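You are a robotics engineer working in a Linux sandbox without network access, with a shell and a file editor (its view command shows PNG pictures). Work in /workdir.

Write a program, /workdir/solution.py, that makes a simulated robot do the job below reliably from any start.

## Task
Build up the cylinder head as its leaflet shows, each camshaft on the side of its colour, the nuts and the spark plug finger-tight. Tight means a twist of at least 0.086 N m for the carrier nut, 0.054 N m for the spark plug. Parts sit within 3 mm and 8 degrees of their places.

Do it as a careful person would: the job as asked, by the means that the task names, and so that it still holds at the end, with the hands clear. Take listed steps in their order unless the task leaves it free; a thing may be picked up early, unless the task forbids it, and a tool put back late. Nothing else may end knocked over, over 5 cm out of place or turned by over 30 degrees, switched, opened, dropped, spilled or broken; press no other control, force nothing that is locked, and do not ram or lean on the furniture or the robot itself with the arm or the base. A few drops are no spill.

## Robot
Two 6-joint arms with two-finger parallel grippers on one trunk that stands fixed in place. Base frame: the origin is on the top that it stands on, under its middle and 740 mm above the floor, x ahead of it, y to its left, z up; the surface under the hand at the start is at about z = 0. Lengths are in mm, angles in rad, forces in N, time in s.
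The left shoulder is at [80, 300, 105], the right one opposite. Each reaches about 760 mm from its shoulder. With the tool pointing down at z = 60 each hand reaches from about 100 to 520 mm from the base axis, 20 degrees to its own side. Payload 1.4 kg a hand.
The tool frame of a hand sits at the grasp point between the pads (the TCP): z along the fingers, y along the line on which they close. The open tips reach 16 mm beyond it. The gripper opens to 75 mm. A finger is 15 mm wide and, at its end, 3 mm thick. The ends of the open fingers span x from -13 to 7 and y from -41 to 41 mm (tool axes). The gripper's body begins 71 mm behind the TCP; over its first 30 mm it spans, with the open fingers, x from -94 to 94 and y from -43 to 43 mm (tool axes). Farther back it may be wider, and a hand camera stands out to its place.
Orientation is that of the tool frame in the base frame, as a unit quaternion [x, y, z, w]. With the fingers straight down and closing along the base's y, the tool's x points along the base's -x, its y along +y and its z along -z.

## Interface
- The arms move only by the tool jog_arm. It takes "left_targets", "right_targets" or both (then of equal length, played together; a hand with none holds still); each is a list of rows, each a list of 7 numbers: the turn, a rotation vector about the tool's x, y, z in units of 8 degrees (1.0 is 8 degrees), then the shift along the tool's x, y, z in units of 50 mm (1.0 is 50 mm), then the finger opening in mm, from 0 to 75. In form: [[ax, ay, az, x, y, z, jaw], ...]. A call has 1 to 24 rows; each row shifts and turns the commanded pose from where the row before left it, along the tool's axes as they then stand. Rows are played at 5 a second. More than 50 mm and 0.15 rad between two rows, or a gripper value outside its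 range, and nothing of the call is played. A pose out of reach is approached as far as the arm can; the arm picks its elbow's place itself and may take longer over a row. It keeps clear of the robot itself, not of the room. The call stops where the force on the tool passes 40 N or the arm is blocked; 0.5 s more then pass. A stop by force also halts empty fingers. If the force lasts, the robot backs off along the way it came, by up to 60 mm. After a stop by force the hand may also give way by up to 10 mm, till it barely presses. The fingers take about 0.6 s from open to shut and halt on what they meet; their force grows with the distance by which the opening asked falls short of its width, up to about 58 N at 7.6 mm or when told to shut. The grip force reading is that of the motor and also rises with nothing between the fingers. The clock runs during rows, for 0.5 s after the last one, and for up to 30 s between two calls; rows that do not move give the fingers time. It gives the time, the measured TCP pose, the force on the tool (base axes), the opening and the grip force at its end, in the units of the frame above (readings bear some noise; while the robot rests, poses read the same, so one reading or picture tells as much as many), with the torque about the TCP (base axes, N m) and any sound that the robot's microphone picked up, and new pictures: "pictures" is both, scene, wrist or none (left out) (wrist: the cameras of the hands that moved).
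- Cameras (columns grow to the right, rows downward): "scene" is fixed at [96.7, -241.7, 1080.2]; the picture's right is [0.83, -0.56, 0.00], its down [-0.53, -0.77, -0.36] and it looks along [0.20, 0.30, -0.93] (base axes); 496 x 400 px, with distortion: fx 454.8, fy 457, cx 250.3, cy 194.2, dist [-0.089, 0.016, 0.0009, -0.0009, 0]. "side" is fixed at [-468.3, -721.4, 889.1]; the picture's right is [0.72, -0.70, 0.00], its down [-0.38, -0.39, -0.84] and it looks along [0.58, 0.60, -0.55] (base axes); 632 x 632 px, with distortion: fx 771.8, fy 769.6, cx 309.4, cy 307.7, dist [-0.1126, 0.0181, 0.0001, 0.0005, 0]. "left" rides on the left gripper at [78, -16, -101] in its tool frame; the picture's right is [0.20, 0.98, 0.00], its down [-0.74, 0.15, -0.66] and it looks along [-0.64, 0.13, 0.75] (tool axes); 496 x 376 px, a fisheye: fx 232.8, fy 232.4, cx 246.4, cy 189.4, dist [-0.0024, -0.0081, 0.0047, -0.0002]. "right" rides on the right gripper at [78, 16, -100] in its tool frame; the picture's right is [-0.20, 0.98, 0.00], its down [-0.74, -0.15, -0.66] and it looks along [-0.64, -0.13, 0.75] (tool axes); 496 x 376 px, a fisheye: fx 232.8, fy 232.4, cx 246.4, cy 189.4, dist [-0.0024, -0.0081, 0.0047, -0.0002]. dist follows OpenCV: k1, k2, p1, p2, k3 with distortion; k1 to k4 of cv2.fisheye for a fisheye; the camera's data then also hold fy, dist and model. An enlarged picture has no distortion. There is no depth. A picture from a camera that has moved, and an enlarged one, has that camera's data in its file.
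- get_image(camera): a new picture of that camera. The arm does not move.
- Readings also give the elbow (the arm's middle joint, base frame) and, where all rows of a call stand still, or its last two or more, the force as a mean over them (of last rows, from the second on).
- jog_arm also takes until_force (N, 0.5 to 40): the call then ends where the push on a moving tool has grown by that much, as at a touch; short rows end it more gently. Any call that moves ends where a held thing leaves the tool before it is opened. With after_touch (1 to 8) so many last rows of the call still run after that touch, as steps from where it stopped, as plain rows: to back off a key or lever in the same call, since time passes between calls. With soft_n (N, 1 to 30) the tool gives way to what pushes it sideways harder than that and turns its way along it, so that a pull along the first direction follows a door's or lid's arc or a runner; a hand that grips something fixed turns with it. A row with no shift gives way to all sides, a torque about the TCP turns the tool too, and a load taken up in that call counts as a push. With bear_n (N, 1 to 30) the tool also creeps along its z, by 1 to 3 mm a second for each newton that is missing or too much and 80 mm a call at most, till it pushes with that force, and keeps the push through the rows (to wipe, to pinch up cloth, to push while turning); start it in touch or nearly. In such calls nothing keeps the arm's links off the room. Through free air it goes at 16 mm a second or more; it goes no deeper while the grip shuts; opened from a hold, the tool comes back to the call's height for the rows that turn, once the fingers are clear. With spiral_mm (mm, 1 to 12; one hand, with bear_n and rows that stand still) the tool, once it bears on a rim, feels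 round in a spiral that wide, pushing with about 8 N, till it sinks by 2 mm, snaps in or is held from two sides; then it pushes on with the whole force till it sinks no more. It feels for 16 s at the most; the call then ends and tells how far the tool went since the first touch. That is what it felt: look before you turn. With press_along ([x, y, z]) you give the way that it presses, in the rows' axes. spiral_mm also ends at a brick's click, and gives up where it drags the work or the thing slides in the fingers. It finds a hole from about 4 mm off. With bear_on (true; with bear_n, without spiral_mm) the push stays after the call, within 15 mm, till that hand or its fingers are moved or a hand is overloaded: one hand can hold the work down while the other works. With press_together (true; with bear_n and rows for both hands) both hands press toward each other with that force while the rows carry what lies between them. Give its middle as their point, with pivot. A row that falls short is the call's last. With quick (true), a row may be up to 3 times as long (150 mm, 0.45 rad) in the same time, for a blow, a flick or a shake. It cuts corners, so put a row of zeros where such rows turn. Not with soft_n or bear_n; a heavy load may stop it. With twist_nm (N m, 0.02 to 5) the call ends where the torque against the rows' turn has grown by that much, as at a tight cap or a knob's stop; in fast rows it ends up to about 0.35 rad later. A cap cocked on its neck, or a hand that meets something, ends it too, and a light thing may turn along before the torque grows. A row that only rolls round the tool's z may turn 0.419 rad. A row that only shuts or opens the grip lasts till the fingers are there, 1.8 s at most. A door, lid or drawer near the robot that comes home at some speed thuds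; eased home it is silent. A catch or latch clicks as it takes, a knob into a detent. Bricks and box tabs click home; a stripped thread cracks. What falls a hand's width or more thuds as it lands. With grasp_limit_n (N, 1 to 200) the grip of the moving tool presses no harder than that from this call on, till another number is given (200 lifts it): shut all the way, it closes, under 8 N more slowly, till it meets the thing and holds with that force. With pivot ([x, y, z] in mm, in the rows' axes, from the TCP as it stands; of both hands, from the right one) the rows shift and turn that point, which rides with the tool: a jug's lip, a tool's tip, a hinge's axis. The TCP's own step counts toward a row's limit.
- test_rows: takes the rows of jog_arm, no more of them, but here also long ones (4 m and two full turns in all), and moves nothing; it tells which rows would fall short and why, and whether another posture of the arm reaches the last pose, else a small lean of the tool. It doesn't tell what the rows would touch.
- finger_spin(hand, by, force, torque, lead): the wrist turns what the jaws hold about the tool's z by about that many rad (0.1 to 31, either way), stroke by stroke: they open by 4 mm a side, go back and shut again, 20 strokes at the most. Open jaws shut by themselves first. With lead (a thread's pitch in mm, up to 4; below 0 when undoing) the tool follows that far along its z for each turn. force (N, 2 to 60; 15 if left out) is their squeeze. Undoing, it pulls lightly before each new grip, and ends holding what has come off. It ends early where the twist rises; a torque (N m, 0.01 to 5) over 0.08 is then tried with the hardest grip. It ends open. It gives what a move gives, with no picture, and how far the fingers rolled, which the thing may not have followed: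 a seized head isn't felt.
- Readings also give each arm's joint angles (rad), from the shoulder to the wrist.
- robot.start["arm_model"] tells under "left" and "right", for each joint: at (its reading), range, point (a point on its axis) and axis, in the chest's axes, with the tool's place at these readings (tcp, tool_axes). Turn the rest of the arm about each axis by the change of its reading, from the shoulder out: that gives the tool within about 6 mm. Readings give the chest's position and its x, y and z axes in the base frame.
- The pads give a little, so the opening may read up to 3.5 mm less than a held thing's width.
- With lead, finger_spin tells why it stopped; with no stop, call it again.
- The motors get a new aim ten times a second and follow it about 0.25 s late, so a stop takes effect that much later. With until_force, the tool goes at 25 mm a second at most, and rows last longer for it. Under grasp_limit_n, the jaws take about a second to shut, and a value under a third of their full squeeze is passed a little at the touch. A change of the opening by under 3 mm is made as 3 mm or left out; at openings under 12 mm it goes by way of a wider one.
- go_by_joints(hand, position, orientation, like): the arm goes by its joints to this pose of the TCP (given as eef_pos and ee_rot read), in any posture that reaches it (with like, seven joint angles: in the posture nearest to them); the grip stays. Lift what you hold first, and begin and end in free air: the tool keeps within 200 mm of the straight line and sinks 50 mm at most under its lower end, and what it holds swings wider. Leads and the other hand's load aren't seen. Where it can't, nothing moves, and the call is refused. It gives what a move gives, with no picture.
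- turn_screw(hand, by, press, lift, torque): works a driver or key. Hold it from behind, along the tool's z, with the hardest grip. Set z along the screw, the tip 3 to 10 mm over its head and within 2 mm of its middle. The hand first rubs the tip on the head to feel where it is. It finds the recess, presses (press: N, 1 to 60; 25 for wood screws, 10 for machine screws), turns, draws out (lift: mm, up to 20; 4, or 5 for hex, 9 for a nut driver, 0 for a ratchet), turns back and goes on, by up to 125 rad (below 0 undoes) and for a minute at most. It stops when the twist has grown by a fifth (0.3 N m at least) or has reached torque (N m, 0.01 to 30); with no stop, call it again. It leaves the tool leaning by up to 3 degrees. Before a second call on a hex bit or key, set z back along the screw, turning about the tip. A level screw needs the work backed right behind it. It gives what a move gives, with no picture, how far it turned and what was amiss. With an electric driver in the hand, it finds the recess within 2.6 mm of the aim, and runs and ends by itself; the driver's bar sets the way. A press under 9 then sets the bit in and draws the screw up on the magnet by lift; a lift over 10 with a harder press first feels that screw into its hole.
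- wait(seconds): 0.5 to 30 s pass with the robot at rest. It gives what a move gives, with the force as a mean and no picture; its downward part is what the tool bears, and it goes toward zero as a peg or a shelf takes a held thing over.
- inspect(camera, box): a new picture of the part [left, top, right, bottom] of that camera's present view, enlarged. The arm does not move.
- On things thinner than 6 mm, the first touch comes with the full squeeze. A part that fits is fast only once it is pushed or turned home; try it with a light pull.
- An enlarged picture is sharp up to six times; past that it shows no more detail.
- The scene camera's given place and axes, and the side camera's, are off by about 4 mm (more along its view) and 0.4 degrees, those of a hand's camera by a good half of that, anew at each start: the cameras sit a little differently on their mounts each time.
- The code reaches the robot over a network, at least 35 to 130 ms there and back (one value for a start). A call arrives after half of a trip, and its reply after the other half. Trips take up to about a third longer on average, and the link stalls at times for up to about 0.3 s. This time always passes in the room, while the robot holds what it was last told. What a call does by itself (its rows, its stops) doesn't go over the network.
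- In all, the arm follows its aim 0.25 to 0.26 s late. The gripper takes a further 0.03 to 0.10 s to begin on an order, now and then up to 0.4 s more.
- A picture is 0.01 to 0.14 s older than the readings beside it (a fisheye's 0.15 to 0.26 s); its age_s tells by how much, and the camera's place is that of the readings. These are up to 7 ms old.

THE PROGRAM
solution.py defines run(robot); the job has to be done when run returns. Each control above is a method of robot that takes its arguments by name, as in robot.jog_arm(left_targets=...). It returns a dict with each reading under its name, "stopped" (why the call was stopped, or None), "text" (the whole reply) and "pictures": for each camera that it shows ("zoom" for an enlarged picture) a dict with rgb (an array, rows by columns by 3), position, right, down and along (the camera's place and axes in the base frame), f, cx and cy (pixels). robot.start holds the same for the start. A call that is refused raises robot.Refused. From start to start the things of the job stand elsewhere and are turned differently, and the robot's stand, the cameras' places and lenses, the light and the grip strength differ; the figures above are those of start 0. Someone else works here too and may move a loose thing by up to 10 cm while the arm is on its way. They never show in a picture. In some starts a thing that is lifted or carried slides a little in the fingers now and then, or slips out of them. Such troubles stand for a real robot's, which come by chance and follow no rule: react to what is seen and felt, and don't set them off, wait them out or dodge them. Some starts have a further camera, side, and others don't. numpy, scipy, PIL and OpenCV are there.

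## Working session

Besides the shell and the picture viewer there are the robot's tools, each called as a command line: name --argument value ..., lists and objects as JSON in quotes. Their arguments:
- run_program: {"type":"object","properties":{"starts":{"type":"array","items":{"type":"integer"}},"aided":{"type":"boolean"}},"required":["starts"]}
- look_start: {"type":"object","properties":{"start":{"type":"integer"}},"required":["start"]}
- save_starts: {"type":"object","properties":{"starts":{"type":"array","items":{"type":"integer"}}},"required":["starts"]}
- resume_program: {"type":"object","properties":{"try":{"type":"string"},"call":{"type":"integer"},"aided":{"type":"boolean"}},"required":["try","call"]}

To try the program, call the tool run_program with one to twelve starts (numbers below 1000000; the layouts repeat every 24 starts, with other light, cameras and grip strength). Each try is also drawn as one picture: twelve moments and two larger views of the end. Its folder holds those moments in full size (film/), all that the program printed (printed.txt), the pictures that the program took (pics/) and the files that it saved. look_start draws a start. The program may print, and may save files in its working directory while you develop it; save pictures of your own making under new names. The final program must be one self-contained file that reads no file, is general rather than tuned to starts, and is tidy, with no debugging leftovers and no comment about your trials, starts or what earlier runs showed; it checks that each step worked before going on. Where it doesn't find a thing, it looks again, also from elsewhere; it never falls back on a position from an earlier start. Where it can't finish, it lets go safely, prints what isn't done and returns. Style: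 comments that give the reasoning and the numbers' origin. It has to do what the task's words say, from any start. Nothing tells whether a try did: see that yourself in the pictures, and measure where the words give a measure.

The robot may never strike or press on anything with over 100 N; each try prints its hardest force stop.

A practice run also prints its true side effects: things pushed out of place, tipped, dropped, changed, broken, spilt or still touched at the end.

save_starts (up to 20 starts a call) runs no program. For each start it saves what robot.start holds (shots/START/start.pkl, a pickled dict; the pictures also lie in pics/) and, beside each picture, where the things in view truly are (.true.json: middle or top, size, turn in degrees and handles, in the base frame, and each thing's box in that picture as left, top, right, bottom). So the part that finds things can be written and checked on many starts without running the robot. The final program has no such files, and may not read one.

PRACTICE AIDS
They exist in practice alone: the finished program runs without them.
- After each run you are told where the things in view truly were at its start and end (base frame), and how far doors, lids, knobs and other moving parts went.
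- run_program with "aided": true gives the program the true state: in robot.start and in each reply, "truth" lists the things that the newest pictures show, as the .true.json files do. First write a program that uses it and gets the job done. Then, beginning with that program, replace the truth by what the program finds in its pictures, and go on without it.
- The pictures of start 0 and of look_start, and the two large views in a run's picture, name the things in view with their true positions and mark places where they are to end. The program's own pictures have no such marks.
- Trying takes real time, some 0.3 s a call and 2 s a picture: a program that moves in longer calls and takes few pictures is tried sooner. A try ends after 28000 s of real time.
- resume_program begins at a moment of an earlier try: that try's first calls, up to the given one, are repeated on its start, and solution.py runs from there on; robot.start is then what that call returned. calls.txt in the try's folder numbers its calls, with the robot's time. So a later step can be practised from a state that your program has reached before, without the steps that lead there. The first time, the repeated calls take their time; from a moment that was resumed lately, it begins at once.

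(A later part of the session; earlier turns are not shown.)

```bash
cd /workdir; ls; wc -l src/* w/*.py; cat build.sh; cat src/00_head.py src/10_geometry.py src/20_shape.py
```

```text
build.sh
pics
runs
shots
solution.py
src
start0
w
    10 src/00_head.py
    77 src/10_geometry.py
   133 src/20_shape.py
   153 src/25_models.py
   230 src/30_view.py
   249 src/40_arm.py
   101 src/45_space.py
    38 src/50_calibrate.py
    36 w/ba.py
    16 w/cal1.py
    29 w/cal2.py
    23 w/camfit.py
    22 w/dbg.py
    76 w/dev.py
    60 w/ex.py
    24 w/fing.py
    35 w/fingfit.py
    60 w/fits.py
    13 w/fr.py
    10 w/fr2.py
     8 w/grid.py
    50 w/headfit.py
     8 w/headfit2.py
    22 w/heads.py
    22 w/kin0.py
    14 w/mont.py
    13 w/plot.py
    17 w/rect.py
   991 w/sol.py
    14 w/t.py
    18 w/tri.py
    11 w/viz.py
  2583 total
#!/bin/bash
cd /workdir; cat src/*.py > w/sol.py
"""Build up the cylinder head."""
import itertools
import math
from functools import cached_property, lru_cache

import cv2
import numpy as np
from scipy.optimize import least_squares
from scipy.spatial import ConvexHull
from scipy.spatial.transform import Rotation

# ---------------------------------------------------------------------------
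# Geometry. Poses are 4 x 4 matrices, lengths mm, angles rad.
# ---------------------------------------------------------------------------
DEG = np.pi / 180
EX, EY, EZ = np.eye(3)


def pose(rot=None, pos=(0, 0, 0)):
    T = np.eye(4)
    if rot is not None:
        T[:3, :3] = rot
    T[:3, 3] = pos
    return T


def shift(x=0.0, y=0.0, z=0.0):
    return pose(None, (x, y, z))


def rot_x(a):
    c, s = np.cos(a), np.sin(a)
    return np.array([[1, 0, 0, 0], [0, c, -s, 0], [0, s, c, 0], [0, 0, 0, 1.0]])


def rot_y(a):
    c, s = np.cos(a), np.sin(a)
    return np.array([[c, 0, s, 0], [0, 1, 0, 0], [-s, 0, c, 0], [0, 0, 0, 1.0]])


def rot_z(a):
    c, s = np.cos(a), np.sin(a)
    return np.array([[c, -s, 0, 0], [s, c, 0, 0], [0, 0, 1, 0], [0, 0, 0, 1.0]])


def inv(T):
    return pose(T[:3, :3].T, -T[:3, :3].T @ T[:3, 3])


def apply(T, points):
    return np.asarray(points, float) @ T[:3, :3].T + T[:3, 3]


def from_step(step):
    """Pose of a step given as (shift, rotation vector)."""
    return pose(cv2.Rodrigues(np.array(step[3:], float))[0], step[:3])


def to_step(T):
    return np.r_[T[:3, 3], Rotation.from_matrix(T[:3, :3]).as_rotvec()]


def norm(v):
    return np.linalg.norm(v, axis=-1)


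def unit(v):
    v = np.asarray(v, float)
    return v / (norm(v)[..., None] + 1e-12)


def wrap(a, period=2 * np.pi):
    return (a + period / 2) % period - period / 2


def angle_between(a, b):
    return np.arctan2(norm(np.cross(a, b)), np.dot(a, b))


def turn_onto(a, b):
    """The least turn that takes direction a to direction b."""
    return from_step(np.r_[0, 0, 0, unit(np.cross(a, b)) * angle_between(a, b)])


def heading(T):
    return np.arctan2(T[1, 0], T[0, 0])


# ---------------------------------------------------------------------------
# Shapes: the edges that a camera sees of a thing, and convex solids that
# serve both to hide edges and to keep the hand clear of it.
# ---------------------------------------------------------------------------
def polygon(radius, sides, turn=0.0):
    a = turn + np.arange(sides) * 2 * np.pi / sides
    return radius * np.c_[np.cos(a), np.sin(a)]


class Solid:
    """The convex hull of some corners."""

    def __init__(self, corners):
        self.corners = np.asarray(corners, float)
        hull = ConvexHull(self.corners)
        planes = np.unique(hull.equations.round(6), axis=0)
        self.normals, self.offsets = planes[:, :3], planes[:, 3]
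        self.triangles = self.corners[hull.simplices]
        self.low, self.high = self.corners.min(axis=0), self.corners.max(axis=0)

    def skin(self, spacing):
        """Points all over the surface, no farther apart than spacing."""
        points = []
        for a, b, c in self.triangles:
            n = int(np.ceil(max(norm(b - a), norm(c - a), norm(c - b)) / spacing))
            i, j = np.tril_indices(n + 1)
            points.append(a + np.outer(i / n, b - a) + np.outer(j / n, c - b))
        return np.vstack(points)

    def distance(self, points):
        """How far points lie outside (a lower bound beyond corners); < 0 inside."""
        return (points @ self.normals.T + self.offsets).max(axis=1)

    def hides(self, eye, points, grow):
        """Whether the solid, grown by so much, stands between eye and points."""
        start = self.normals @ eye + self.offsets - grow
        slope = (points - eye) @ self.normals.T
        at = -start / np.where(np.abs(slope) < 1e-9, 1e-9, slope)
        enter = np.where(slope < 0, at, 0).max(axis=1)
        leave = np.where(slope >= 0, at, 1).min(axis=1)
        return np.maximum(enter, 0) < np.minimum(leave, 1)


class Shape:
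    """Edge samples (points with tangents), round walls and solids of one thing."""

    def __init__(self, spacing):
        self.spacing = spacing
        self.points, self.tangents = np.zeros((0, 3)), np.zeros((0, 3))
        self.walls, self.solids = [], []

    def _add(self, points, tangents):
        self.points = np.vstack([self.points, points])
        self.tangents = np.vstack([self.tangents, np.broadcast_to(tangents, points.shape)])

    def _fractions(self, length, least=1):
        n = max(least, int(round(round(length, 0) / self.spacing)))
        return (np.arange(n)[:, None] + 0.5) / n

    def line(self, *corners):
        for a, b in zip(np.array(corners[:-1], float), np.array(corners[1:], float)):
            self._add(a + (b - a) * self._fractions(norm(b - a)), unit(b - a))

    def arc(self, T, radius, start=0.0, end=2 * np.pi):
        """Part of a circle round the z axis of T."""
        a = start + (end - start) * self._fractions(radius * (end - start), 4)
        x, y = T[:3, 0], T[:3, 1]
        self._add(T[:3, 3] + radius * (np.cos(a) * x + np.sin(a) * y), np.cos(a) * y - np.sin(a) * x)

    def box(self, low, high):
        self.solids.append(Solid([(x, y, z) for x in (low[0], high[0]) for y in (low[1], high[1])
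                                  for z in (low[2], high[2])]))

    def prism(self, T, radius, z0, z1, sides=12):
        self.solids.append(Solid(apply(T, [(x, y, z) for x, y in polygon(radius, sides) for z in (z0, z1)])))

    def cylinder(self, T, radius, z0, z1, rims=(True, True)):
        """A cylinder round the z axis of T: its rims, its outline and its solid."""
        for z, shown in zip((z0, z1), rims):
            if shown:
                self.arc(T @ shift(z=z), radius)
        heights = z0 + (z1 - z0) * self._fractions(z1 - z0)
        self.walls.append((T[:3, 3] + heights * T[:3, 2], T[:3, 2], radius))
        self.prism(T, radius, z0, z1, 16)

    def extrusion(self, T, outline, z0, z1, uprights=True):
        """A convex outline (x, y) drawn out along the z axis of T."""
        low, high = (apply(T, [(x, y, z) for x, y in outline]) for z in (z0, z1))
        for rim in (low, high):
            self.line(*rim, rim[0])
        for ends in zip(low, high) if uprights else ():
            self.line(*ends)
        self.solids.append(Solid([*low, *high]))

    def edges(self, eye):
        """The samples that can be seen from eye, given in the shape's own frame."""
        points, tangents = [self.points], [self.tangents]
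        for middles, axis, radius in self.walls:
            out = eye - middles[0]
            out -= axis * (out @ axis)
            if norm(out) > 1.5 * radius:
                c = radius / norm(out)
                across = np.sqrt(1 - c * c) * np.cross(axis, unit(out))
                for side in (-1, 1):
                    points.append(middles + radius * (c * unit(out) + side * across))
                    tangents.append(np.broadcast_to(axis, middles.shape))
        points, tangents = np.vstack(points), np.vstack(tangents)
        seen = ~self.hides(eye, points, -0.25)
        return points[seen], tangents[seen]

    def hides(self, eye, points, grow):
        hidden = np.zeros(len(points), bool)
        for solid in self.solids:
            hidden |= solid.hides(eye, points, grow)
        return hidden

    def distance(self, points):
        return np.min([solid.distance(points) for solid in self.solids], axis=0)

    @cached_property
    def corners(self):
        return np.vstack([solid.corners for solid in self.solids])

    @cached_property
    def skin(self):
        """Points over the outer surface, about 1.5 spacings apart."""
        points = np.vstack([solid.skin(self.spacing) for solid in self.solids])
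        points = points[self.distance(points) > -0.3]
        points = points[np.argsort(-points[:, 2])]          # of each cell the highest is kept
        cells = np.floor(points / (1.5 * self.spacing)).astype(int)
        return np.vstack([self.corners, points[np.unique(cells, axis=0, return_index=True)[1]]])
```

```bash
cd /workdir; cat src/25_models.py src/30_view.py
```

```text
# ---------------------------------------------------------------------------
# The kit, measured from enlarged pictures. The head's frame lies on the table
# under the spark plug, x toward the INLET label, y toward the sprockets.
# ---------------------------------------------------------------------------
PLATE_HALF, PLATE_TOP, DECK_TOP = 88.0, 10.0, 60.0
VALVE_X, VALVE_Y, GUIDE_TOP, VALVE_TOP = 38.0, 19.0, 75.0, 79.3
BOSS_TOP = 73.0
WALL_Y, WALL_TOP = 52.0, 98.0
STUD_X, STUD_TOP = 61.0, 129.0
SIGNS = (-1, 1)


def head_shape():
    s = Shape(3.0)
    s.box((-PLATE_HALF, -PLATE_HALF, 0), (PLATE_HALF, PLATE_HALF, PLATE_TOP))
    s.box((-73, -62, 0), (73, 62, DECK_TOP))
    s.cylinder(np.eye(4), 12.8, DECK_TOP, BOSS_TOP, (False, True))
    s.arc(shift(z=BOSS_TOP), 5.3)
    saddle = 10.35
    for a in SIGNS:
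        s.line((a * PLATE_HALF, -78, 9.4), (a * PLATE_HALF, 78, 9.4))
        s.line((-78, a * PLATE_HALF, 9.4), (78, a * PLATE_HALF, 9.4))
        s.line(*[(a * x, y, DECK_TOP) for x, y in ((59, -25), (59, 25), (71, 25), (71, -25), (59, -25))])
        y0, y1 = a * WALL_Y - 8, a * WALL_Y + 8
        s.arc(shift(0, a * WALL_Y, WALL_TOP), 5.45)
        s.box((-71, y0, DECK_TOP), (71, y1, WALL_TOP - saddle))
        for x0, x1 in ((-71, -VALVE_X - saddle), (saddle - VALVE_X, VALVE_X - saddle), (VALVE_X + saddle, 71)):
            s.box((x0, y0, DECK_TOP), (x1, y1, WALL_TOP))
            s.line(*[(x, y, WALL_TOP) for x, y in ((x0, y0), (x1, y0), (x1, y1), (x0, y1), (x0, y0))])
        for b in SIGNS:
            s.cylinder(shift(b * STUD_X, a * WALL_Y), 3.85, WALL_TOP, STUD_TOP, (False, True))
            for y in (y0, y1):
                s.arc(shift(b * VALVE_X, y, WALL_TOP) @ rot_x(np.pi / 2), saddle, np.pi, 2 * np.pi)
            valve = shift(b * VALVE_X, a * VALVE_Y)
            s.cylinder(valve, 17.3, DECK_TOP, GUIDE_TOP, (False, True))
            s.arc(valve @ shift(z=GUIDE_TOP), 13.4)
            s.cylinder(valve, 9.45, VALVE_TOP - 3, VALVE_TOP, (False, True))
    return s



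def tappet_shape(spacing):
    """Origin under the open end."""
    s = Shape(spacing)
    s.cylinder(np.eye(4), 13.0, 0, 21.4)
    s.arc(shift(z=22), 12.5)
    return s


def dowel_shape(spacing):
    s = Shape(spacing)
    s.cylinder(np.eye(4), 5.0, 1.0, 22.8)
    for z in (0, 24):
        s.arc(shift(z=z), 3.8)
    s.prism(np.eye(4), 3.7, 0, 24)
    return s


def nut_shape(spacing):
    """Origin under the flange, two corners of the hexagon on x."""
    s = Shape(spacing)
    s.cylinder(np.eye(4), 8.1, 0, 1.6)
    s.extrusion(np.eye(4), polygon(7.4, 6), 1.6, 10.4)
    s.arc(shift(z=11), 4.85)
    return s


def plug_shape(spacing):
    """Origin at the end of the thread, two corners of the hexagon on x."""
    s = Shape(spacing)
    s.cylinder(np.eye(4), 4.9, 0, 14, (True, False))
    s.cylinder(np.eye(4), 7.4, 14, 24, (True, False))
    s.extrusion(np.eye(4), polygon(9.1, 6), 24, 33.4)
    s.cylinder(np.eye(4), 5.3, 33.4, 65, (False, True))
    for z in (43.6, 45.2):                       # the green ring
        s.arc(shift(z=z), 5.35)
    s.cylinder(np.eye(4), 2.9, 65, 73, (False, True))
    return s


def carrier_shape(spacing):
    """Origin under the dowel hole, x along the bar."""
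    s = Shape(spacing)
    length, width, top, saddle = 69.7, 7.7, 18.0, 10.4
    s.box((-length, -width, 0), (length, width, top))
    s.line(*[(a * length, b * width, top) for a, b in ((1, 1), (1, -1), (-1, -1), (-1, 1), (1, 1))])
    s.arc(shift(z=top), 5.55)
    for a in SIGNS:
        s.arc(shift(a * STUD_X, 0, top), 4.65)
        s.line((a * length, -width, 0), (a * length, width, 0))
        for x in (9.0, 52.4):                    # where the machined pads end
            s.line(*[(a * x, b * width, z) for b, z in ((-1, 0), (-1, top), (1, top), (1, 0))])
        for y in (-width, width):
            s.arc(shift(a * VALVE_X, y) @ rot_x(np.pi / 2), saddle, 0, np.pi)
            s.line((a * length, y, 0), (a * (VALVE_X + saddle), y, 0))
            s.line((0, y, 0), (a * (VALVE_X - saddle), y, 0))
    return s


def camshaft_shape(spacing):
    """Origin midway between the journals, y toward the sprocket, z toward the lobes' noses."""
    s = Shape(spacing)
    axis = rot_x(-np.pi / 2) @ rot_z(-np.pi / 2)
    for radius, y0, y1 in ((8.0, -64, 70.3), (10.0, -61, -43.4), (8.3, -5.6, 5.6),
                           (12.5, 40.8, 42.5), (10.0, 43.4, 61), (12.5, 61.9, 63.6)):
        s.cylinder(axis, radius, y0, y1)
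    base, nose, rise = 13.7, 6.2, 13.9
    flank = np.arccos((base - nose) / rise)
    lobe = [(base * np.cos(a), base * np.sin(a)) for a in np.linspace(flank, 2 * np.pi - flank, 14)]
    lobe += [(rise + nose * np.cos(a), nose * np.sin(a)) for a in np.linspace(-flank, flank, 7)]
    for y in (-VALVE_Y, VALVE_Y):
        s.extrusion(axis, lobe, y - 6, y + 6, uprights=False)
        s.cylinder(axis, base, y - 6, y + 6, (False, False))
    s.prism(axis, 25.5, 70.3, 76.2, 24)
    s.prism(axis, 6.0, 76.2, 80)
    for y in (70.3, 76.2):
        for a, b in polygon(15.1, 4, np.pi / 4):
            s.arc(axis @ shift(a, b, y), 4.2)
    return s


# The fingers are flat blades. Each row is a height (tool z), how far the blade reaches back
# there (tool x) and its thickness; the front edge stays at x = 6.6.
TIP_Z, BLADE_FRONT = 15.5, 6.6
BLADE = ((TIP_Z, -6.5, 2.4), (-10, -28.5, 6.9), (-31, -52, 15.5), (-46, -82, 22), (-62, -94, 23))


@lru_cache(maxsize=None)
def hand_shape(gap):
    """The gripper at an opening, in its tool frame."""
    s = Shape(1.5)
    for side in SIGNS:
        def place(x, out, z):
            return x, side * (gap / 2 + out), z
        for rows in zip(BLADE, BLADE[1:]):
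            s.solids.append(Solid([place(x, out, z) for z, back, thick in rows
                                   for x in (back, BLADE_FRONT) for out in (0, thick)]))
        s.line(place(6.7, 2.13, 14.8), place(6.7, 6.5, -8.2))
        s.line(place(6.7, 9.15, -17.2), place(6.7, 18.95, -39.2))
        s.line(place(-5, 0, TIP_Z), place(5, 0, TIP_Z))
        s.line(place(-6.7, 0, 14.8), place(-25.3, 0, -9.2))
    s.box((-96, -44, -101), (10, 44, -60))
    s.box((-80, -36, -260), (-8, 36, -101))
    return s


@lru_cache(maxsize=None)
def camera_solid(name):
    """The hand's camera and its stalk, which stand out on the tool's +x side."""
    y = -16 if name == "left" else 16
    cube = [(78 + a, y + b, -105 + c) for a in (-18, 18) for b in (-18, 18) for c in (-18, 18)]
    return Solid(cube + [(-20, b, c) for b in (-10, 10) for c in (-101, -125)])

# ---------------------------------------------------------------------------
# Pictures, and fitting shapes to their edges.
# ---------------------------------------------------------------------------
def camera_pose(picture):
    axes = np.array([picture["right"], picture["down"], picture["along"]], float).T
    u, _, vt = np.linalg.svd(axes)
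    return pose(u @ vt, picture["position"])


class View:
    """An enlarged picture (a pinhole view) and the best known pose of its camera."""
    DIRECTIONS = 12

    def __init__(self, picture, camera, screens=()):
        self.rgb = np.asarray(picture["rgb"])
        self.f = float(picture["f"])
        self.centre = np.array([picture["cx"], picture["cy"]], float)
        self.size = np.array(self.rgb.shape[1::-1])
        self.camera = camera
        self.screens = list(screens)          # (shape, pose) of what may stand in the way
        # The root evens out the contrast of edges in shadow and in light.
        tone = cv2.GaussianBlur(np.sqrt(self.rgb.astype(np.float32) * 255), (0, 0), 0.7)
        self.gx = cv2.Scharr(tone, cv2.CV_32F, 1, 0, scale=1 / 32)
        self.gy = cv2.Scharr(tone, cv2.CV_32F, 0, 1, scale=1 / 32)
        self._maps = {}

    def project(self, points):
        local = apply(inv(self.camera), points)
        return self.centre + self.f * local[..., :2] / np.maximum(local[..., 2:], 1e-3)

    def inside(self, pixels, margin=2):
        return ((pixels >= margin) & (pixels <= self.size - 1 - margin)).all(axis=-1)

    def ray(self, pixels):
        xy = (np.asarray(pixels, float) - self.centre) / self.f
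        return unit(np.concatenate([xy, np.ones_like(xy[..., :1])], axis=-1)) @ self.camera[:3, :3].T

    def on_plane(self, pixels, z):
        eye, ray = self.camera[:3, 3], self.ray(pixels)
        return eye + ray * (z - eye[2]) / np.minimum(ray[..., 2:], -1e-3)

    def scale(self, point):
        """Pixels to the millimetre at a point."""
        return self.f / max(apply(inv(self.camera), point)[2], 1e-3)

    def unhidden(self, points, grow=1.0):
        seen = np.ones(len(points), bool)
        for shape, T in self.screens:
            back = inv(T)
            seen &= ~shape.hides(apply(back, self.camera[:3, 3]), apply(back, points), grow)
        return seen

    def outline(self, shape, T):
        """A shape's visible edge samples: own points, pixels, and normals in the picture."""
        points, tangents = shape.edges(apply(inv(T), self.camera[:3, 3]))
        world = apply(T, points)
        pixels = self.project(world)
        along = unit(self.project(world + 0.1 * tangents @ T[:3, :3].T) - pixels)
        keep = self.inside(pixels)
        keep[keep] = self.unhidden(world[keep])
        return points[keep], pixels[keep], along[keep, ::-1] * (1, -1)

    def _slopes(self, pixels):
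        flat = pixels.reshape(len(pixels), -1, 2).astype(np.float32)
        return [cv2.remap(g, flat, None, cv2.INTER_LINEAR).reshape(*pixels.shape[:-1], 3)
                for g in (self.gx, self.gy)]

    def nearest_edges(self, pixels, normals, reach):
        """For each sample the offset of the best edge along its normal, and its strength (0..1)."""
        steps = np.arange(-reach - 0.5, reach + 0.75, 0.5)
        tangents = normals[:, ::-1] * (-1, 1)
        grid = (pixels[:, None, None] + steps[:, None, None] * normals[:, None, None]
                + np.array([-1.5, 0, 1.5])[:, None] * tangents[:, None, None])
        gx, gy = (g.mean(axis=2) for g in self._slopes(grid))
        across = norm(gx * normals[:, None, :1] + gy * normals[:, None, 1:])
        along = norm(gx * tangents[:, None, :1] + gy * tangents[:, None, 1:])
        before, at, after = across[:, :-2], across[:, 1:-1], across[:, 2:]
        # An edge counts by how far its slope across outweighs twice its slope along;
        # the grain of the pictures reaches about 2.
        clear = np.maximum(at - 2 * along[:, 1:-1] - 1.5, 0)
        strength = np.where((at >= before) & (at > after), clear / (clear + 4), 0)
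        best = np.argmax(strength * np.exp(-0.5 * (steps[1:-1] / (0.7 * reach)) ** 2), axis=1)
        i = np.arange(len(best)), best
        bend = np.minimum(before[i] - 2 * at[i] + after[i], -1e-6)
        return steps[1:-1][best] + np.clip(0.25 * (before[i] - after[i]) / bend, -0.5, 0.5), strength[i]

    def support(self, shape, T, within=0.3):
        """The share of a shape's visible samples with an edge within so many mm, and their count."""
        _, pixels, normals = self.outline(shape, T)
        if len(pixels) < 8:
            return 0.0, len(pixels)
        reach = max(1.0, round(2 * within * self.scale(T[:3, 3])) / 2)
        _, strength = self.nearest_edges(pixels, normals, reach)
        return float(np.minimum(strength / 0.4, 1).mean()), len(pixels)

    def edge_maps(self, spread):
        """For each direction, how much better an edge of it is near a pixel than is usual there."""
        if spread not in self._maps:
            maps = []
            xx, xy, yy = ((a * b).sum(axis=2) for a, b in
                          ((self.gx, self.gx), (self.gx, self.gy), (self.gy, self.gy)))
            disc = cv2.getStructuringElement(cv2.MORPH_ELLIPSE, (2 * spread + 1,) * 2)
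            for k in range(self.DIRECTIONS):
                c, s = np.cos(k * np.pi / self.DIRECTIONS), np.sin(k * np.pi / self.DIRECTIONS)
                across = np.maximum(c * c * xx + 2 * c * s * xy + s * s * yy, 0)
                clear = np.maximum(np.sqrt(across) - 2 * np.sqrt(np.maximum(xx + yy - across, 0)) - 1.5, 0)
                near = cv2.GaussianBlur(cv2.dilate(clear / (clear + 4), disc), (0, 0), 0.5 + spread / 2)
                maps.append(near - 0.7 * cv2.blur(near, (12 * spread + 9,) * 2))
            self._maps[spread] = np.array(maps)
        return self._maps[spread]

    def slide(self, shape, T, reach, spread):
        """How well the outline fits at each shift of up to reach pixels: an array, rows down."""
        _, pixels, normals = self.outline(shape, T)
        score = np.zeros((2 * reach + 1,) * 2, np.float32)
        maps = self.edge_maps(spread)
        kinds = np.round(np.arctan2(normals[:, 1], normals[:, 0]) * self.DIRECTIONS / np.pi).astype(int)
        for (x, y), kind in zip(np.round(pixels).astype(int), kinds % self.DIRECTIONS):
            x0, y0 = max(x - reach, 0), max(y - reach, 0)
            part = maps[kind, y0:y + reach + 1, x0:x + reach + 1]
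            x0, y0 = x0 - x + reach, y0 - y + reach
            score[y0:y0 + part.shape[0], x0:x0 + part.shape[1]] += part
        return score / max(len(pixels), 8)


def peaks(score, count, apart):
    """The best local maxima of a score map as (value, (x, y) from the map's middle)."""
    tops = np.argwhere(score >= cv2.dilate(score, np.ones((2 * apart + 1,) * 2, np.uint8)))
    values = score[tuple(tops.T)]
    return [(float(values[i]), tops[i, ::-1] - np.array(score.shape[::-1]) // 2)
            for i in np.argsort(-values)[:count]]


def doubt(T, spread, frame=None):
    """Covariance of a pose in its own axes, from three shifts and three turns in another frame's."""
    if frame is None:
        frame = pose(None, T[:3, 3])
    rel = inv(T) @ frame
    carry = np.zeros((6, 6))
    carry[:3, :3] = carry[3:, 3:] = rel[:3, :3]
    carry[:3, 3:] = np.cross(rel[:3, 3], rel[:3, :3].T).T
    return carry @ np.diag(np.square(spread)) @ carry.T


def fit(views, shape, T, covariance, reaches, start=None):
    """Move a shape onto the edges in some views.

    T is where it is expected and covariance how far off that may be; reaches are the distances
    in mm over which edges are sought, round by round. Gives the pose and its information matrix
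    from the pictures alone.
    """
    prior = np.linalg.inv(covariance)
    now = T if start is None else start
    information = np.zeros((6, 6))
    for reach in reaches:
        slopes, misses, weights, widths = [], [], [], []
        for view in views:
            points, pixels, normals = view.outline(shape, now)
            if len(points) < 6:
                continue
            in_pixels = max(1.5, round(2 * reach * view.scale(now[:3, 3])) / 2)
            miss, strength = view.nearest_edges(pixels, normals, in_pixels)
            to_camera = inv(view.camera) @ now
            local = apply(to_camera, points)
            pull = np.c_[normals, -(normals * local[:, :2]).sum(axis=1) / local[:, 2]]
            pull = (pull * view.f / local[:, 2:]) @ to_camera[:3, :3]
            slopes.append(np.c_[pull, np.cross(points, pull)])
            misses.append(miss)
            weights.append(strength)
            widths.append(np.full(len(miss), max(0.5, in_pixels / 4)))
        if not slopes:
            break
        slopes, misses, weights, widths = map(np.concatenate, (slopes, misses, weights, widths))
        off, step = to_step(inv(T) @ now), np.zeros(6)
        for slack in (4, 2, 1, 1, 1):
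            w = weights / (1 + ((misses - slopes @ step) / (slack * widths)) ** 2) ** 2 / (2 * widths) ** 2
            information = slopes.T @ (slopes * w[:, None])
            step = np.linalg.solve(information + prior, slopes.T @ (w * misses) - prior @ off)
        now = now @ from_step(step)
    return now, information



def search(view, shape, guesses, reach, covariance, anchor=(0, 0, 0), level=True, keep=4, fine=True):
    """Find a shape within reach (mm) of one of some poses: (support, pose, information), best first.

    The outline is slid over the picture and the best few places are fitted. With level the
    shape slides at its height, else square to the line of sight. anchor is its middle.
    """
    found, eye = [], view.camera[:3, 3]
    for T in guesses:
        middle = apply(T, anchor)
        scale = view.scale(middle)
        spread = int(np.clip(round(0.6 * scale), 1, 4))
        for value, offset in peaks(view.slide(shape, T, int(reach * scale) + 1, spread), keep, 2 * spread + 1):
            pixel = view.project(middle) + offset
            moved = view.on_plane(pixel, middle[2]) if level else eye + view.ray(pixel) * norm(middle - eye)
            found.append((value, shift(*(moved - middle)) @ T, max(1.0, 2.5 / scale)))
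    results = []
    for _, T, wide in sorted(found, key=lambda f: -f[0])[:keep]:
        reaches = wide * np.array([2, 1.5, 1, 0.6, 0.4, 0.3] if fine else [1.5, 1, 0.6])
        T, information = fit([view], shape, T, covariance(T), reaches)
        results.append((view.support(shape, T)[0], T, information))
    return sorted(results, key=lambda r: -r[0])


def raw_pixels(lens, local):
    """Where points in a camera's frame lie in its plain, distorted picture."""
    off_axis, k = norm(local[..., :2])[..., None] + 1e-9, lens["dist"]
    if lens["model"] == "fisheye":
        a = np.arctan2(off_axis, local[..., 2:])
        radius = a * (1 + k[0] * a ** 2 + k[1] * a ** 4 + k[2] * a ** 6 + k[3] * a ** 8)
    else:
        a = np.minimum(off_axis / np.maximum(local[..., 2:], 1e-3), 1.2)
        radius = a * (1 + k[0] * a ** 2 + k[1] * a ** 4)
    return local[..., :2] / off_axis * radius * (lens["f"], lens["fy"]) + (lens["cx"], lens["cy"])


def enlarge(robot, name, camera, point, radius):
    """An enlarged picture of a ball round a point, or None if little of it is in view."""
    lens = robot.start["pictures"][name]
    local = apply(inv(camera), point)
    across = turn_onto(EZ, unit(local))[:3, :2]
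    rim = raw_pixels(lens, local + polygon(radius, 16) @ across.T)
    size = lens["rgb"].shape[1::-1]
    low, high = np.clip(rim.min(axis=0), 0, size), np.clip(rim.max(axis=0) + 1, 0, size)
    if local[2] <= 0 or (high - low < np.maximum(0.4 * np.ptp(rim, axis=0), 12)).any():
        return None
    return robot.inspect(camera=name, box=[int(v) for v in (*low, *high)])["pictures"]["zoom"]
```

```bash
cd /workdir; cat src/40_arm.py src/45_space.py
```

```text
# ---------------------------------------------------------------------------
# The arms. Joints, in this order: base, shoulder, elbow, wrist pitch, wrist
# side, roll. Link lengths and ranges are those of robot.start["arm_model"].
# ---------------------------------------------------------------------------
JOINT_LOW = np.array([-2.58, -1.535, 0.40, -1.535, -1.535, -2.059])
JOINT_HIGH = np.array([2.58, 2.059, 3.054, 1.535, 1.535, 2.059])
SHOULDER_OUT, UPPER_ARM, WRIST_LINK = 20.0, 264.0, 74.0
FOREARM, FOREARM_BEND = math.hypot(60, 245), math.atan2(60, 245)
TCP_FROM_WRIST = np.array([44.0, 0.0, 166.3])
# A joint rests short of its command by its friction: half widths of that dead band (rad).
DEAD_BAND = np.array([12, 24, 21, 22, 22, 16]) * 1e-3
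HOLD = 0.5                                        # share of it kept at rest, to keep the gears in mesh
JOINT_MARGIN = 0.05                               # leaves room for the command to lead the joint
STEP_NOISE = 2.0e-3                               # how exactly a joint can be stepped (rad)
# A link trails its motor by this share of the motor's lag, the base by its gears' play at most.
GIVE = np.array([0.7, 0.04, 0.04, 0.04, 0.15, 0.12])
MOST_GIVE = np.array([4, 10, 10, 10, 20, 20]) * 1e-3
SHOULDER_FLEX = 7.5e-3                            # further sag with the upper arm level (rad)


class Trouble(Exception):
    """A step did not work as planned."""


def link_frames(q, base):
    """The frame after each joint, and last the tool's."""
    frames = [shift(*base) @ rot_z(q[0])]
    for step in (shift(SHOULDER_OUT) @ rot_y(q[1]), shift(z=UPPER_ARM) @ rot_y(q[2]),
                 shift(-60, 0, 245) @ rot_y(q[3]), shift(z=WRIST_LINK) @ rot_x(q[4]), rot_z(q[5]),
                 shift(*TCP_FROM_WRIST)):
        frames.append(frames[-1] @ step)
    return frames


def forward(q, base):
    return link_frames(q, base)[-1]


def inverse(T, base):
    """The joints for a tool pose, elbow up, or None where the arm is too short."""
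    x, y, z = T[:3, 3] - T[:3, :3] @ TCP_FROM_WRIST - base
    turn = math.atan2(y, x)
    local = rot_z(-turn)[:3, :3] @ T[:3, :3]
    pitch = math.atan2(local[0, 2], local[2, 2]) % (2 * math.pi)
    out = math.hypot(x, y) - SHOULDER_OUT - WRIST_LINK * math.sin(pitch)
    up = z - WRIST_LINK * math.cos(pitch)
    c = (out * out + up * up - UPPER_ARM ** 2 - FOREARM ** 2) / (2 * UPPER_ARM * FOREARM)
    if abs(c) > 1:
        return None
    bend = math.acos(c)
    shoulder = math.atan2(out, up) - math.atan2(FOREARM * math.sin(bend), UPPER_ARM + FOREARM * c)
    elbow = bend + FOREARM_BEND
    return np.array([turn, shoulder, elbow, pitch - shoulder - elbow,
                     -math.asin(np.clip(local[1, 2], -1, 1)), math.atan2(local[1, 0], local[1, 1])])


def jacobian(q, base, point):
    """Shift of a point of the tool, and the tool's turn, for each joint (base axes)."""
    frames = link_frames(q, base)
    axes = [F[:3, k] for F, k in zip(frames, (2, 1, 1, 1, 0, 2))]
    return np.array([np.r_[np.cross(a, point - F[:3, 3]), a] for F, a in zip(frames, axes)]).T


def tool_down(point, yaw=0.0, lean=0.0):
    """A tool pose: the fingers point down and lean toward the direction yaw, away from the camera."""
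    return shift(*point) @ rot_z(yaw) @ rot_y(np.pi - lean)


class Arm:
    """One arm: what it was told, what it reads, and where its hand truly is."""

    def __init__(self, robot, name):
        self.robot, self.name = robot, name
        start = robot.start
        self.base = np.r_[start["arm_model"][name]["point"][0][:2], start["chest position"][2]].round()
        self.offsets = np.zeros(6)                # true joint angles less the read ones
        self.centre, self.width = np.zeros(6), DEAD_BAND.copy()     # command less reading, at rest
        self.way = np.zeros(6)                    # the way each joint was last driven
        self.command = None                       # as joints; unknown till the first move
        self.read(start)
        self.jaw = self.gap
        self.mount = inv(forward(self.q, self.base)) @ camera_pose(start["pictures"][name])
        self.held = None                          # (shape, its pose in the tool frame)

    def read(self, reply):
        angles = reply[self.name + "_joint angles"]
        side = -1 if self.name == "left" else 1
        q = np.array([side * angles[0], angles[1], angles[3], angles[4],
                      side * (angles[5] - np.pi / 2), side * angles[6]])
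        # The angles are good to 0.6 mrad and the tool's place to 0.2 mm; both are made use of.
        T = forward(q, self.base)
        slopes = jacobian(q, self.base, T[:3, 3])[:3] * 0.6e-3
        q += 0.6e-3 * slopes.T @ np.linalg.solve(slopes @ slopes.T + 0.2 ** 2 * np.eye(3),
                                                 reply[self.name + "_eef_pos"] - T[:3, 3])
        if self.command is not None:
            q -= np.clip(GIVE * (self.command - q), -MOST_GIVE, MOST_GIVE)
        self.q, self.gap, self.reply = q, reply[self.name + "_finger_gap"], reply

    # -- where the hand truly is -------------------------------------------------------------
    @staticmethod
    def sagged(q):
        return q + np.array([0, SHOULDER_FLEX * math.sin(q[1]), 0, 0, 0, 0])

    def pose_at(self, q):
        return forward(self.sagged(q) + self.offsets, self.base)

    @property
    def pose(self):
        return self.pose_at(self.q)

    def joints_for(self, T, margin=JOINT_MARGIN):
        """The readings at which the tool truly has this pose, or None if it is out of reach."""
        q = inverse(T, self.base)
        if q is None:
            return None
        q = 2 * q - self.sagged(q) - self.offsets
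        return q if (q > JOINT_LOW + margin).all() and (q < JOINT_HIGH - margin).all() else None

    def azimuth(self, point):
        return math.atan2(point[1] - self.base[1], point[0] - self.base[0])

    # -- commands ----------------------------------------------------------------------------
    def anchor(self):
        """Make the command known again, as it is not after a stop. The hand must be in free air."""
        q = np.clip(self.q + self.centre, JOINT_LOW + 0.02, JOINT_HIGH - 0.02)
        T = forward(q, self.base)
        reply = self.robot.go_by_joints(hand=self.name, position=T[:3, 3].tolist(),
                                        orientation=Rotation.from_matrix(T[:3, :3]).as_quat().tolist())
        self.command = q
        self.read(reply)

    def play(self, commands, jaws=None):
        """Play joint commands, a row each; one that is too long for a row is split."""
        if self.command is None:
            self.anchor()
        rows = []
        for q, jaw in zip(commands, jaws or [self.jaw] * len(commands)):
            q = np.clip(q, JOINT_LOW + 0.004, JOINT_HIGH - 0.004)
            here = forward(self.command, self.base)
            whole = to_step(inv(here) @ forward(q, self.base))
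            n = int(max(norm(whole[:3]) / 45, norm(whole[3:]) / 0.14)) + 1
            for k in range(1, n + 1):
                there = forward(self.command + (q - self.command) * k / n, self.base)
                step = to_step(inv(here) @ there)
                rows.append([*(step[3:] / (8 * DEG)).tolist(), *(step[:3] / 50).tolist(), float(jaw)])
                here = there
            self.command, self.jaw = q, jaw
        for k in range(0, len(rows), 24):
            self.read(self.robot.jog_arm(**{self.name + "_targets": rows[k:k + 24]}))
            if self.reply["stopped"]:
                self.command = None
                raise Trouble(f"the {self.name} arm was stopped: {self.reply['stopped']}")

    def leading(self, path):
        """Commands that lead each joint along a path by its dead band, and the last ways driven."""
        commands, driven, before = [], np.zeros(6), self.q
        for q in path:
            moves = np.abs(q - before) > 7e-4
            driven = np.where(moves, np.sign(q - before), driven)
            before = np.where(moves, q, before)
            commands.append(q + self.centre + np.where(driven, driven, HOLD * self.way) * self.width)
        return commands, driven

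    def follow(self, path, free=True):
        """Move through joint angles, a row each. In free air the dead bands are learnt."""
        before = self.q
        commands, driven = self.leading(path)
        self.way = np.where(driven, driven, self.way)
        # Three more rows let the arm arrive; then the lead is eased, or the joints would creep on.
        self.play(commands + commands[-1:] * 2 + [path[-1] + self.centre + HOLD * self.way * self.width])
        if free:
            moved = np.abs(self.q - before) > 1.5e-3
            # A joint that stuck needs a little more than it was given.
            short = np.where(moved, np.clip(path[-1] - self.q, -0.03, 0.03), driven * 2.5e-3) * (driven != 0)
            self.centre += np.where(moved, 0.4, 0.7) * short
            self.width = np.clip(self.width + 0.25 * driven * short, 0.6 * DEAD_BAND, 1.6 * DEAD_BAND)

    def line(self, goal, step=12.0, start=None):
        """Joint readings along a straight line to a true pose, easing out; None if out of reach."""
        start = self.pose if start is None else start
        whole = to_step(inv(start) @ goal)
        n = int(max(norm(whole[:3]) / step, norm(whole[3:]) / (step / 150))) + 1
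        shares = [k / n for k in range(1, n)] + ([1 - 0.3 / n] if n > 1 else []) + [1]
        path = [self.joints_for(start @ from_step(whole * share), 0.02) for share in shares]
        return None if any(q is None for q in path) else path

    def move(self, goal, step=12.0, free=True):
        path = self.line(goal, step)
        if path is None:
            raise Trouble(f"the {self.name} arm cannot reach along a line")
        self.follow(path, free)

    def error(self, goal, point):
        """What a point of the tool (tool frame) and the tool's turn lack of a pose, in base axes."""
        now = self.pose
        return np.r_[apply(goal, point) - apply(now, point), to_step(goal @ inv(now))[3:]]

    def correction(self, goal, point, limits):
        """The joint step that best makes up an error.

        Each joint that is moved lands a little off, so only those are moved that are worth it:
        in the end just the wrist, whose levers are short.
        """
        lack = self.error(goal, point) / limits
        slopes = jacobian(self.q + self.offsets, self.base, apply(self.pose, point)) / limits[:, None]
        best = np.inf, None
        for count in range(1, 7):
            for joints in map(list, itertools.combinations(range(6), count)):
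                step = np.zeros(6)
                step[joints] = np.linalg.lstsq(slopes[:, joints], lack, rcond=None)[0]
                cost = norm(lack - slopes @ step) ** 2 + ((STEP_NOISE * slopes[:, joints]) ** 2).sum()
                if cost < best[0] and (np.abs(self.q + step - (JOINT_LOW + JOINT_HIGH) / 2)
                                       < (JOINT_HIGH - JOINT_LOW) / 2 - 0.02).all():
                    best = cost, step
        if best[1] is None:
            raise Trouble(f"the {self.name} arm is at a joint's limit")
        return best[1]

    def settle(self, goal, point, sideways, height, tilt=1.0 * DEG, turn=1.5 * DEG, tries=8):
        """Bring a point of the tool to where a pose has it. Tells whether that came within the limits."""
        limits = np.array([sideways, sideways, height, tilt, tilt, turn])
        for _ in range(tries):
            lack = self.error(goal, point) / limits
            if max(norm(lack[:2]), abs(lack[2]), norm(lack[3:5]), abs(lack[5])) <= 1:
                return True
            self.follow([self.q + self.correction(goal, point, limits)])
        return False

    def relax(self):
        """Command the middle of every dead band, so that the arm bears on nothing."""
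        self.play([self.q + self.centre])

    def grip(self, opening):
        if self.command is None:
            self.anchor()
        self.play([self.command] * 2, [opening] * 2)

    # -- the camera --------------------------------------------------------------------------
    def look(self, point, radius):
        """An enlarged view of a ball round a point, or None if the camera does not see it."""
        picture = enlarge(self.robot, self.name, self.pose @ self.mount, point, radius)
        if picture is None:
            return None
        tool = self.pose
        view = View(picture, tool @ self.mount, [(hand_shape(round(self.gap)), tool)])
        view.tool, view.links = tool, self.sagged(self.q)
        return view


# ---------------------------------------------------------------------------
# Keeping clear of things, and ways through the free space.
# ---------------------------------------------------------------------------
class Thing:
    """A shape at a pose."""

    def __init__(self, shape, T):
        self.shape, self.pose = shape, T


class Space:
    """What a hand has to keep clear of: things as clouds of points, big plain ones as solids."""
    ENOUGH = 20.0                                 # clearances are not worked out beyond this

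    def __init__(self, things, blocks):
        self.cloud = np.vstack([apply(t.pose, t.shape.skin) for t in things])
        self.blocks = blocks

    def near(self, point, radius=330.0):
        part = Space.__new__(Space)
        part.cloud, part.blocks = self.cloud[norm(self.cloud - point) < radius], self.blocks
        return part

    def clearance(self, solids, T):
        """The least distance from solids, given in the frame T, to anything but the table."""
        corners = np.vstack([solid.corners for solid in solids])
        world = apply(T, corners)
        least = min([self.ENOUGH] + [block.distance(world).min() for block in self.blocks])
        points = self.cloud[self.cloud[:, 2] > world[:, 2].min() - least]
        points = apply(inv(T), points)
        points = points[((points > corners.min(axis=0) - least) & (points < corners.max(axis=0) + least)).all(axis=1)]
        for solid in solids:
            close = points[((points > solid.low - least) & (points < solid.high + least)).all(axis=1)]
            if len(close):
                least = min(least, solid.distance(close).min())
        return least


def hand_solids(arm, gap):
    return hand_shape(round(gap)).solids + [camera_solid(arm.name)]


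def lowest(solids, T):
    return min(apply(T, solid.corners)[:, 2].min() for solid in solids)


def moving_solids(arm):
    """The hand and what it holds, in the tool frame."""
    solids = hand_solids(arm, max(arm.gap, arm.jaw))
    if arm.held:
        shape, T = arm.held
        solids = solids + [Solid(apply(T, shape.corners))]
    return solids


def lifted(arm, T, rise):
    """Joints for a pose raised by so much, with the tool leaning outward as far as the reach demands."""
    T = shift(z=rise) @ T
    place = shift(*T[:3, 3]) @ rot_z(arm.azimuth(T[:3, 3]))
    for lean in np.arange(0, 70, 4) * DEG:
        q = arm.joints_for(place @ rot_y(-lean) @ inv(place) @ T)
        if q is not None:
            return q
    return None


def joint_line(arm, a, b, step):
    """Rows from one set of joints to another, so that the tool goes at most step mm in each."""
    marks = [forward(a + (b - a) * k / 4, arm.base) for k in range(5)]
    steps = np.array([to_step(inv(A) @ B) for A, B in zip(marks, marks[1:])])
    n = int(4 * max(norm(steps[:, :3]).max() / step, norm(steps[:, 3:]).max() / (step / 280))) + 1
    return [a + (b - a) * k / n for k in range(1, n + 1)]


def route(arm, goal, space):
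    """Rows of joints to goal: up, across and down, no higher than it takes to pass over everything."""
    solids = moving_solids(arm)

    def room(q):
        T = arm.pose_at(q)
        return min(space.clearance(solids, T), lowest(solids, T))

    ends = [(q, arm.pose_at(q)) for q in (arm.q, goal)]
    # The arm trails a quick move by up to a centimetre; near its ends it goes slowly.
    needs = [min(8.0, room(q) - 1.0) for q, _ in ends]
    for height in (0, 45, 75, 110, 150, 190, 230):
        tops = [q if lowest(solids, T) >= height else lifted(arm, T, height - lowest(solids, T)) for q, T in ends]
        if any(q is None for q in tops):
            continue
        legs = ((arm.q, tops[0], needs[0]), (tops[0], tops[1], 14.0), (tops[1], goal, needs[1]))
        if all(room(q) >= need for a, b, need in legs for q in joint_line(arm, a, b, 16.0)):
            rows = []
            for (a, b, _), step in zip(legs, (24.0, 36.0, 20.0)):
                if np.abs(b - a).max() > 1e-4:
                    leg = joint_line(arm, a, b, step)
                    last = leg[-2] if len(leg) > 1 else a
                    rows += leg[:-1] + [0.3 * last + 0.7 * b, b]
            return rows or [goal]
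    raise Trouble(f"the {arm.name} arm has no clear way")
```

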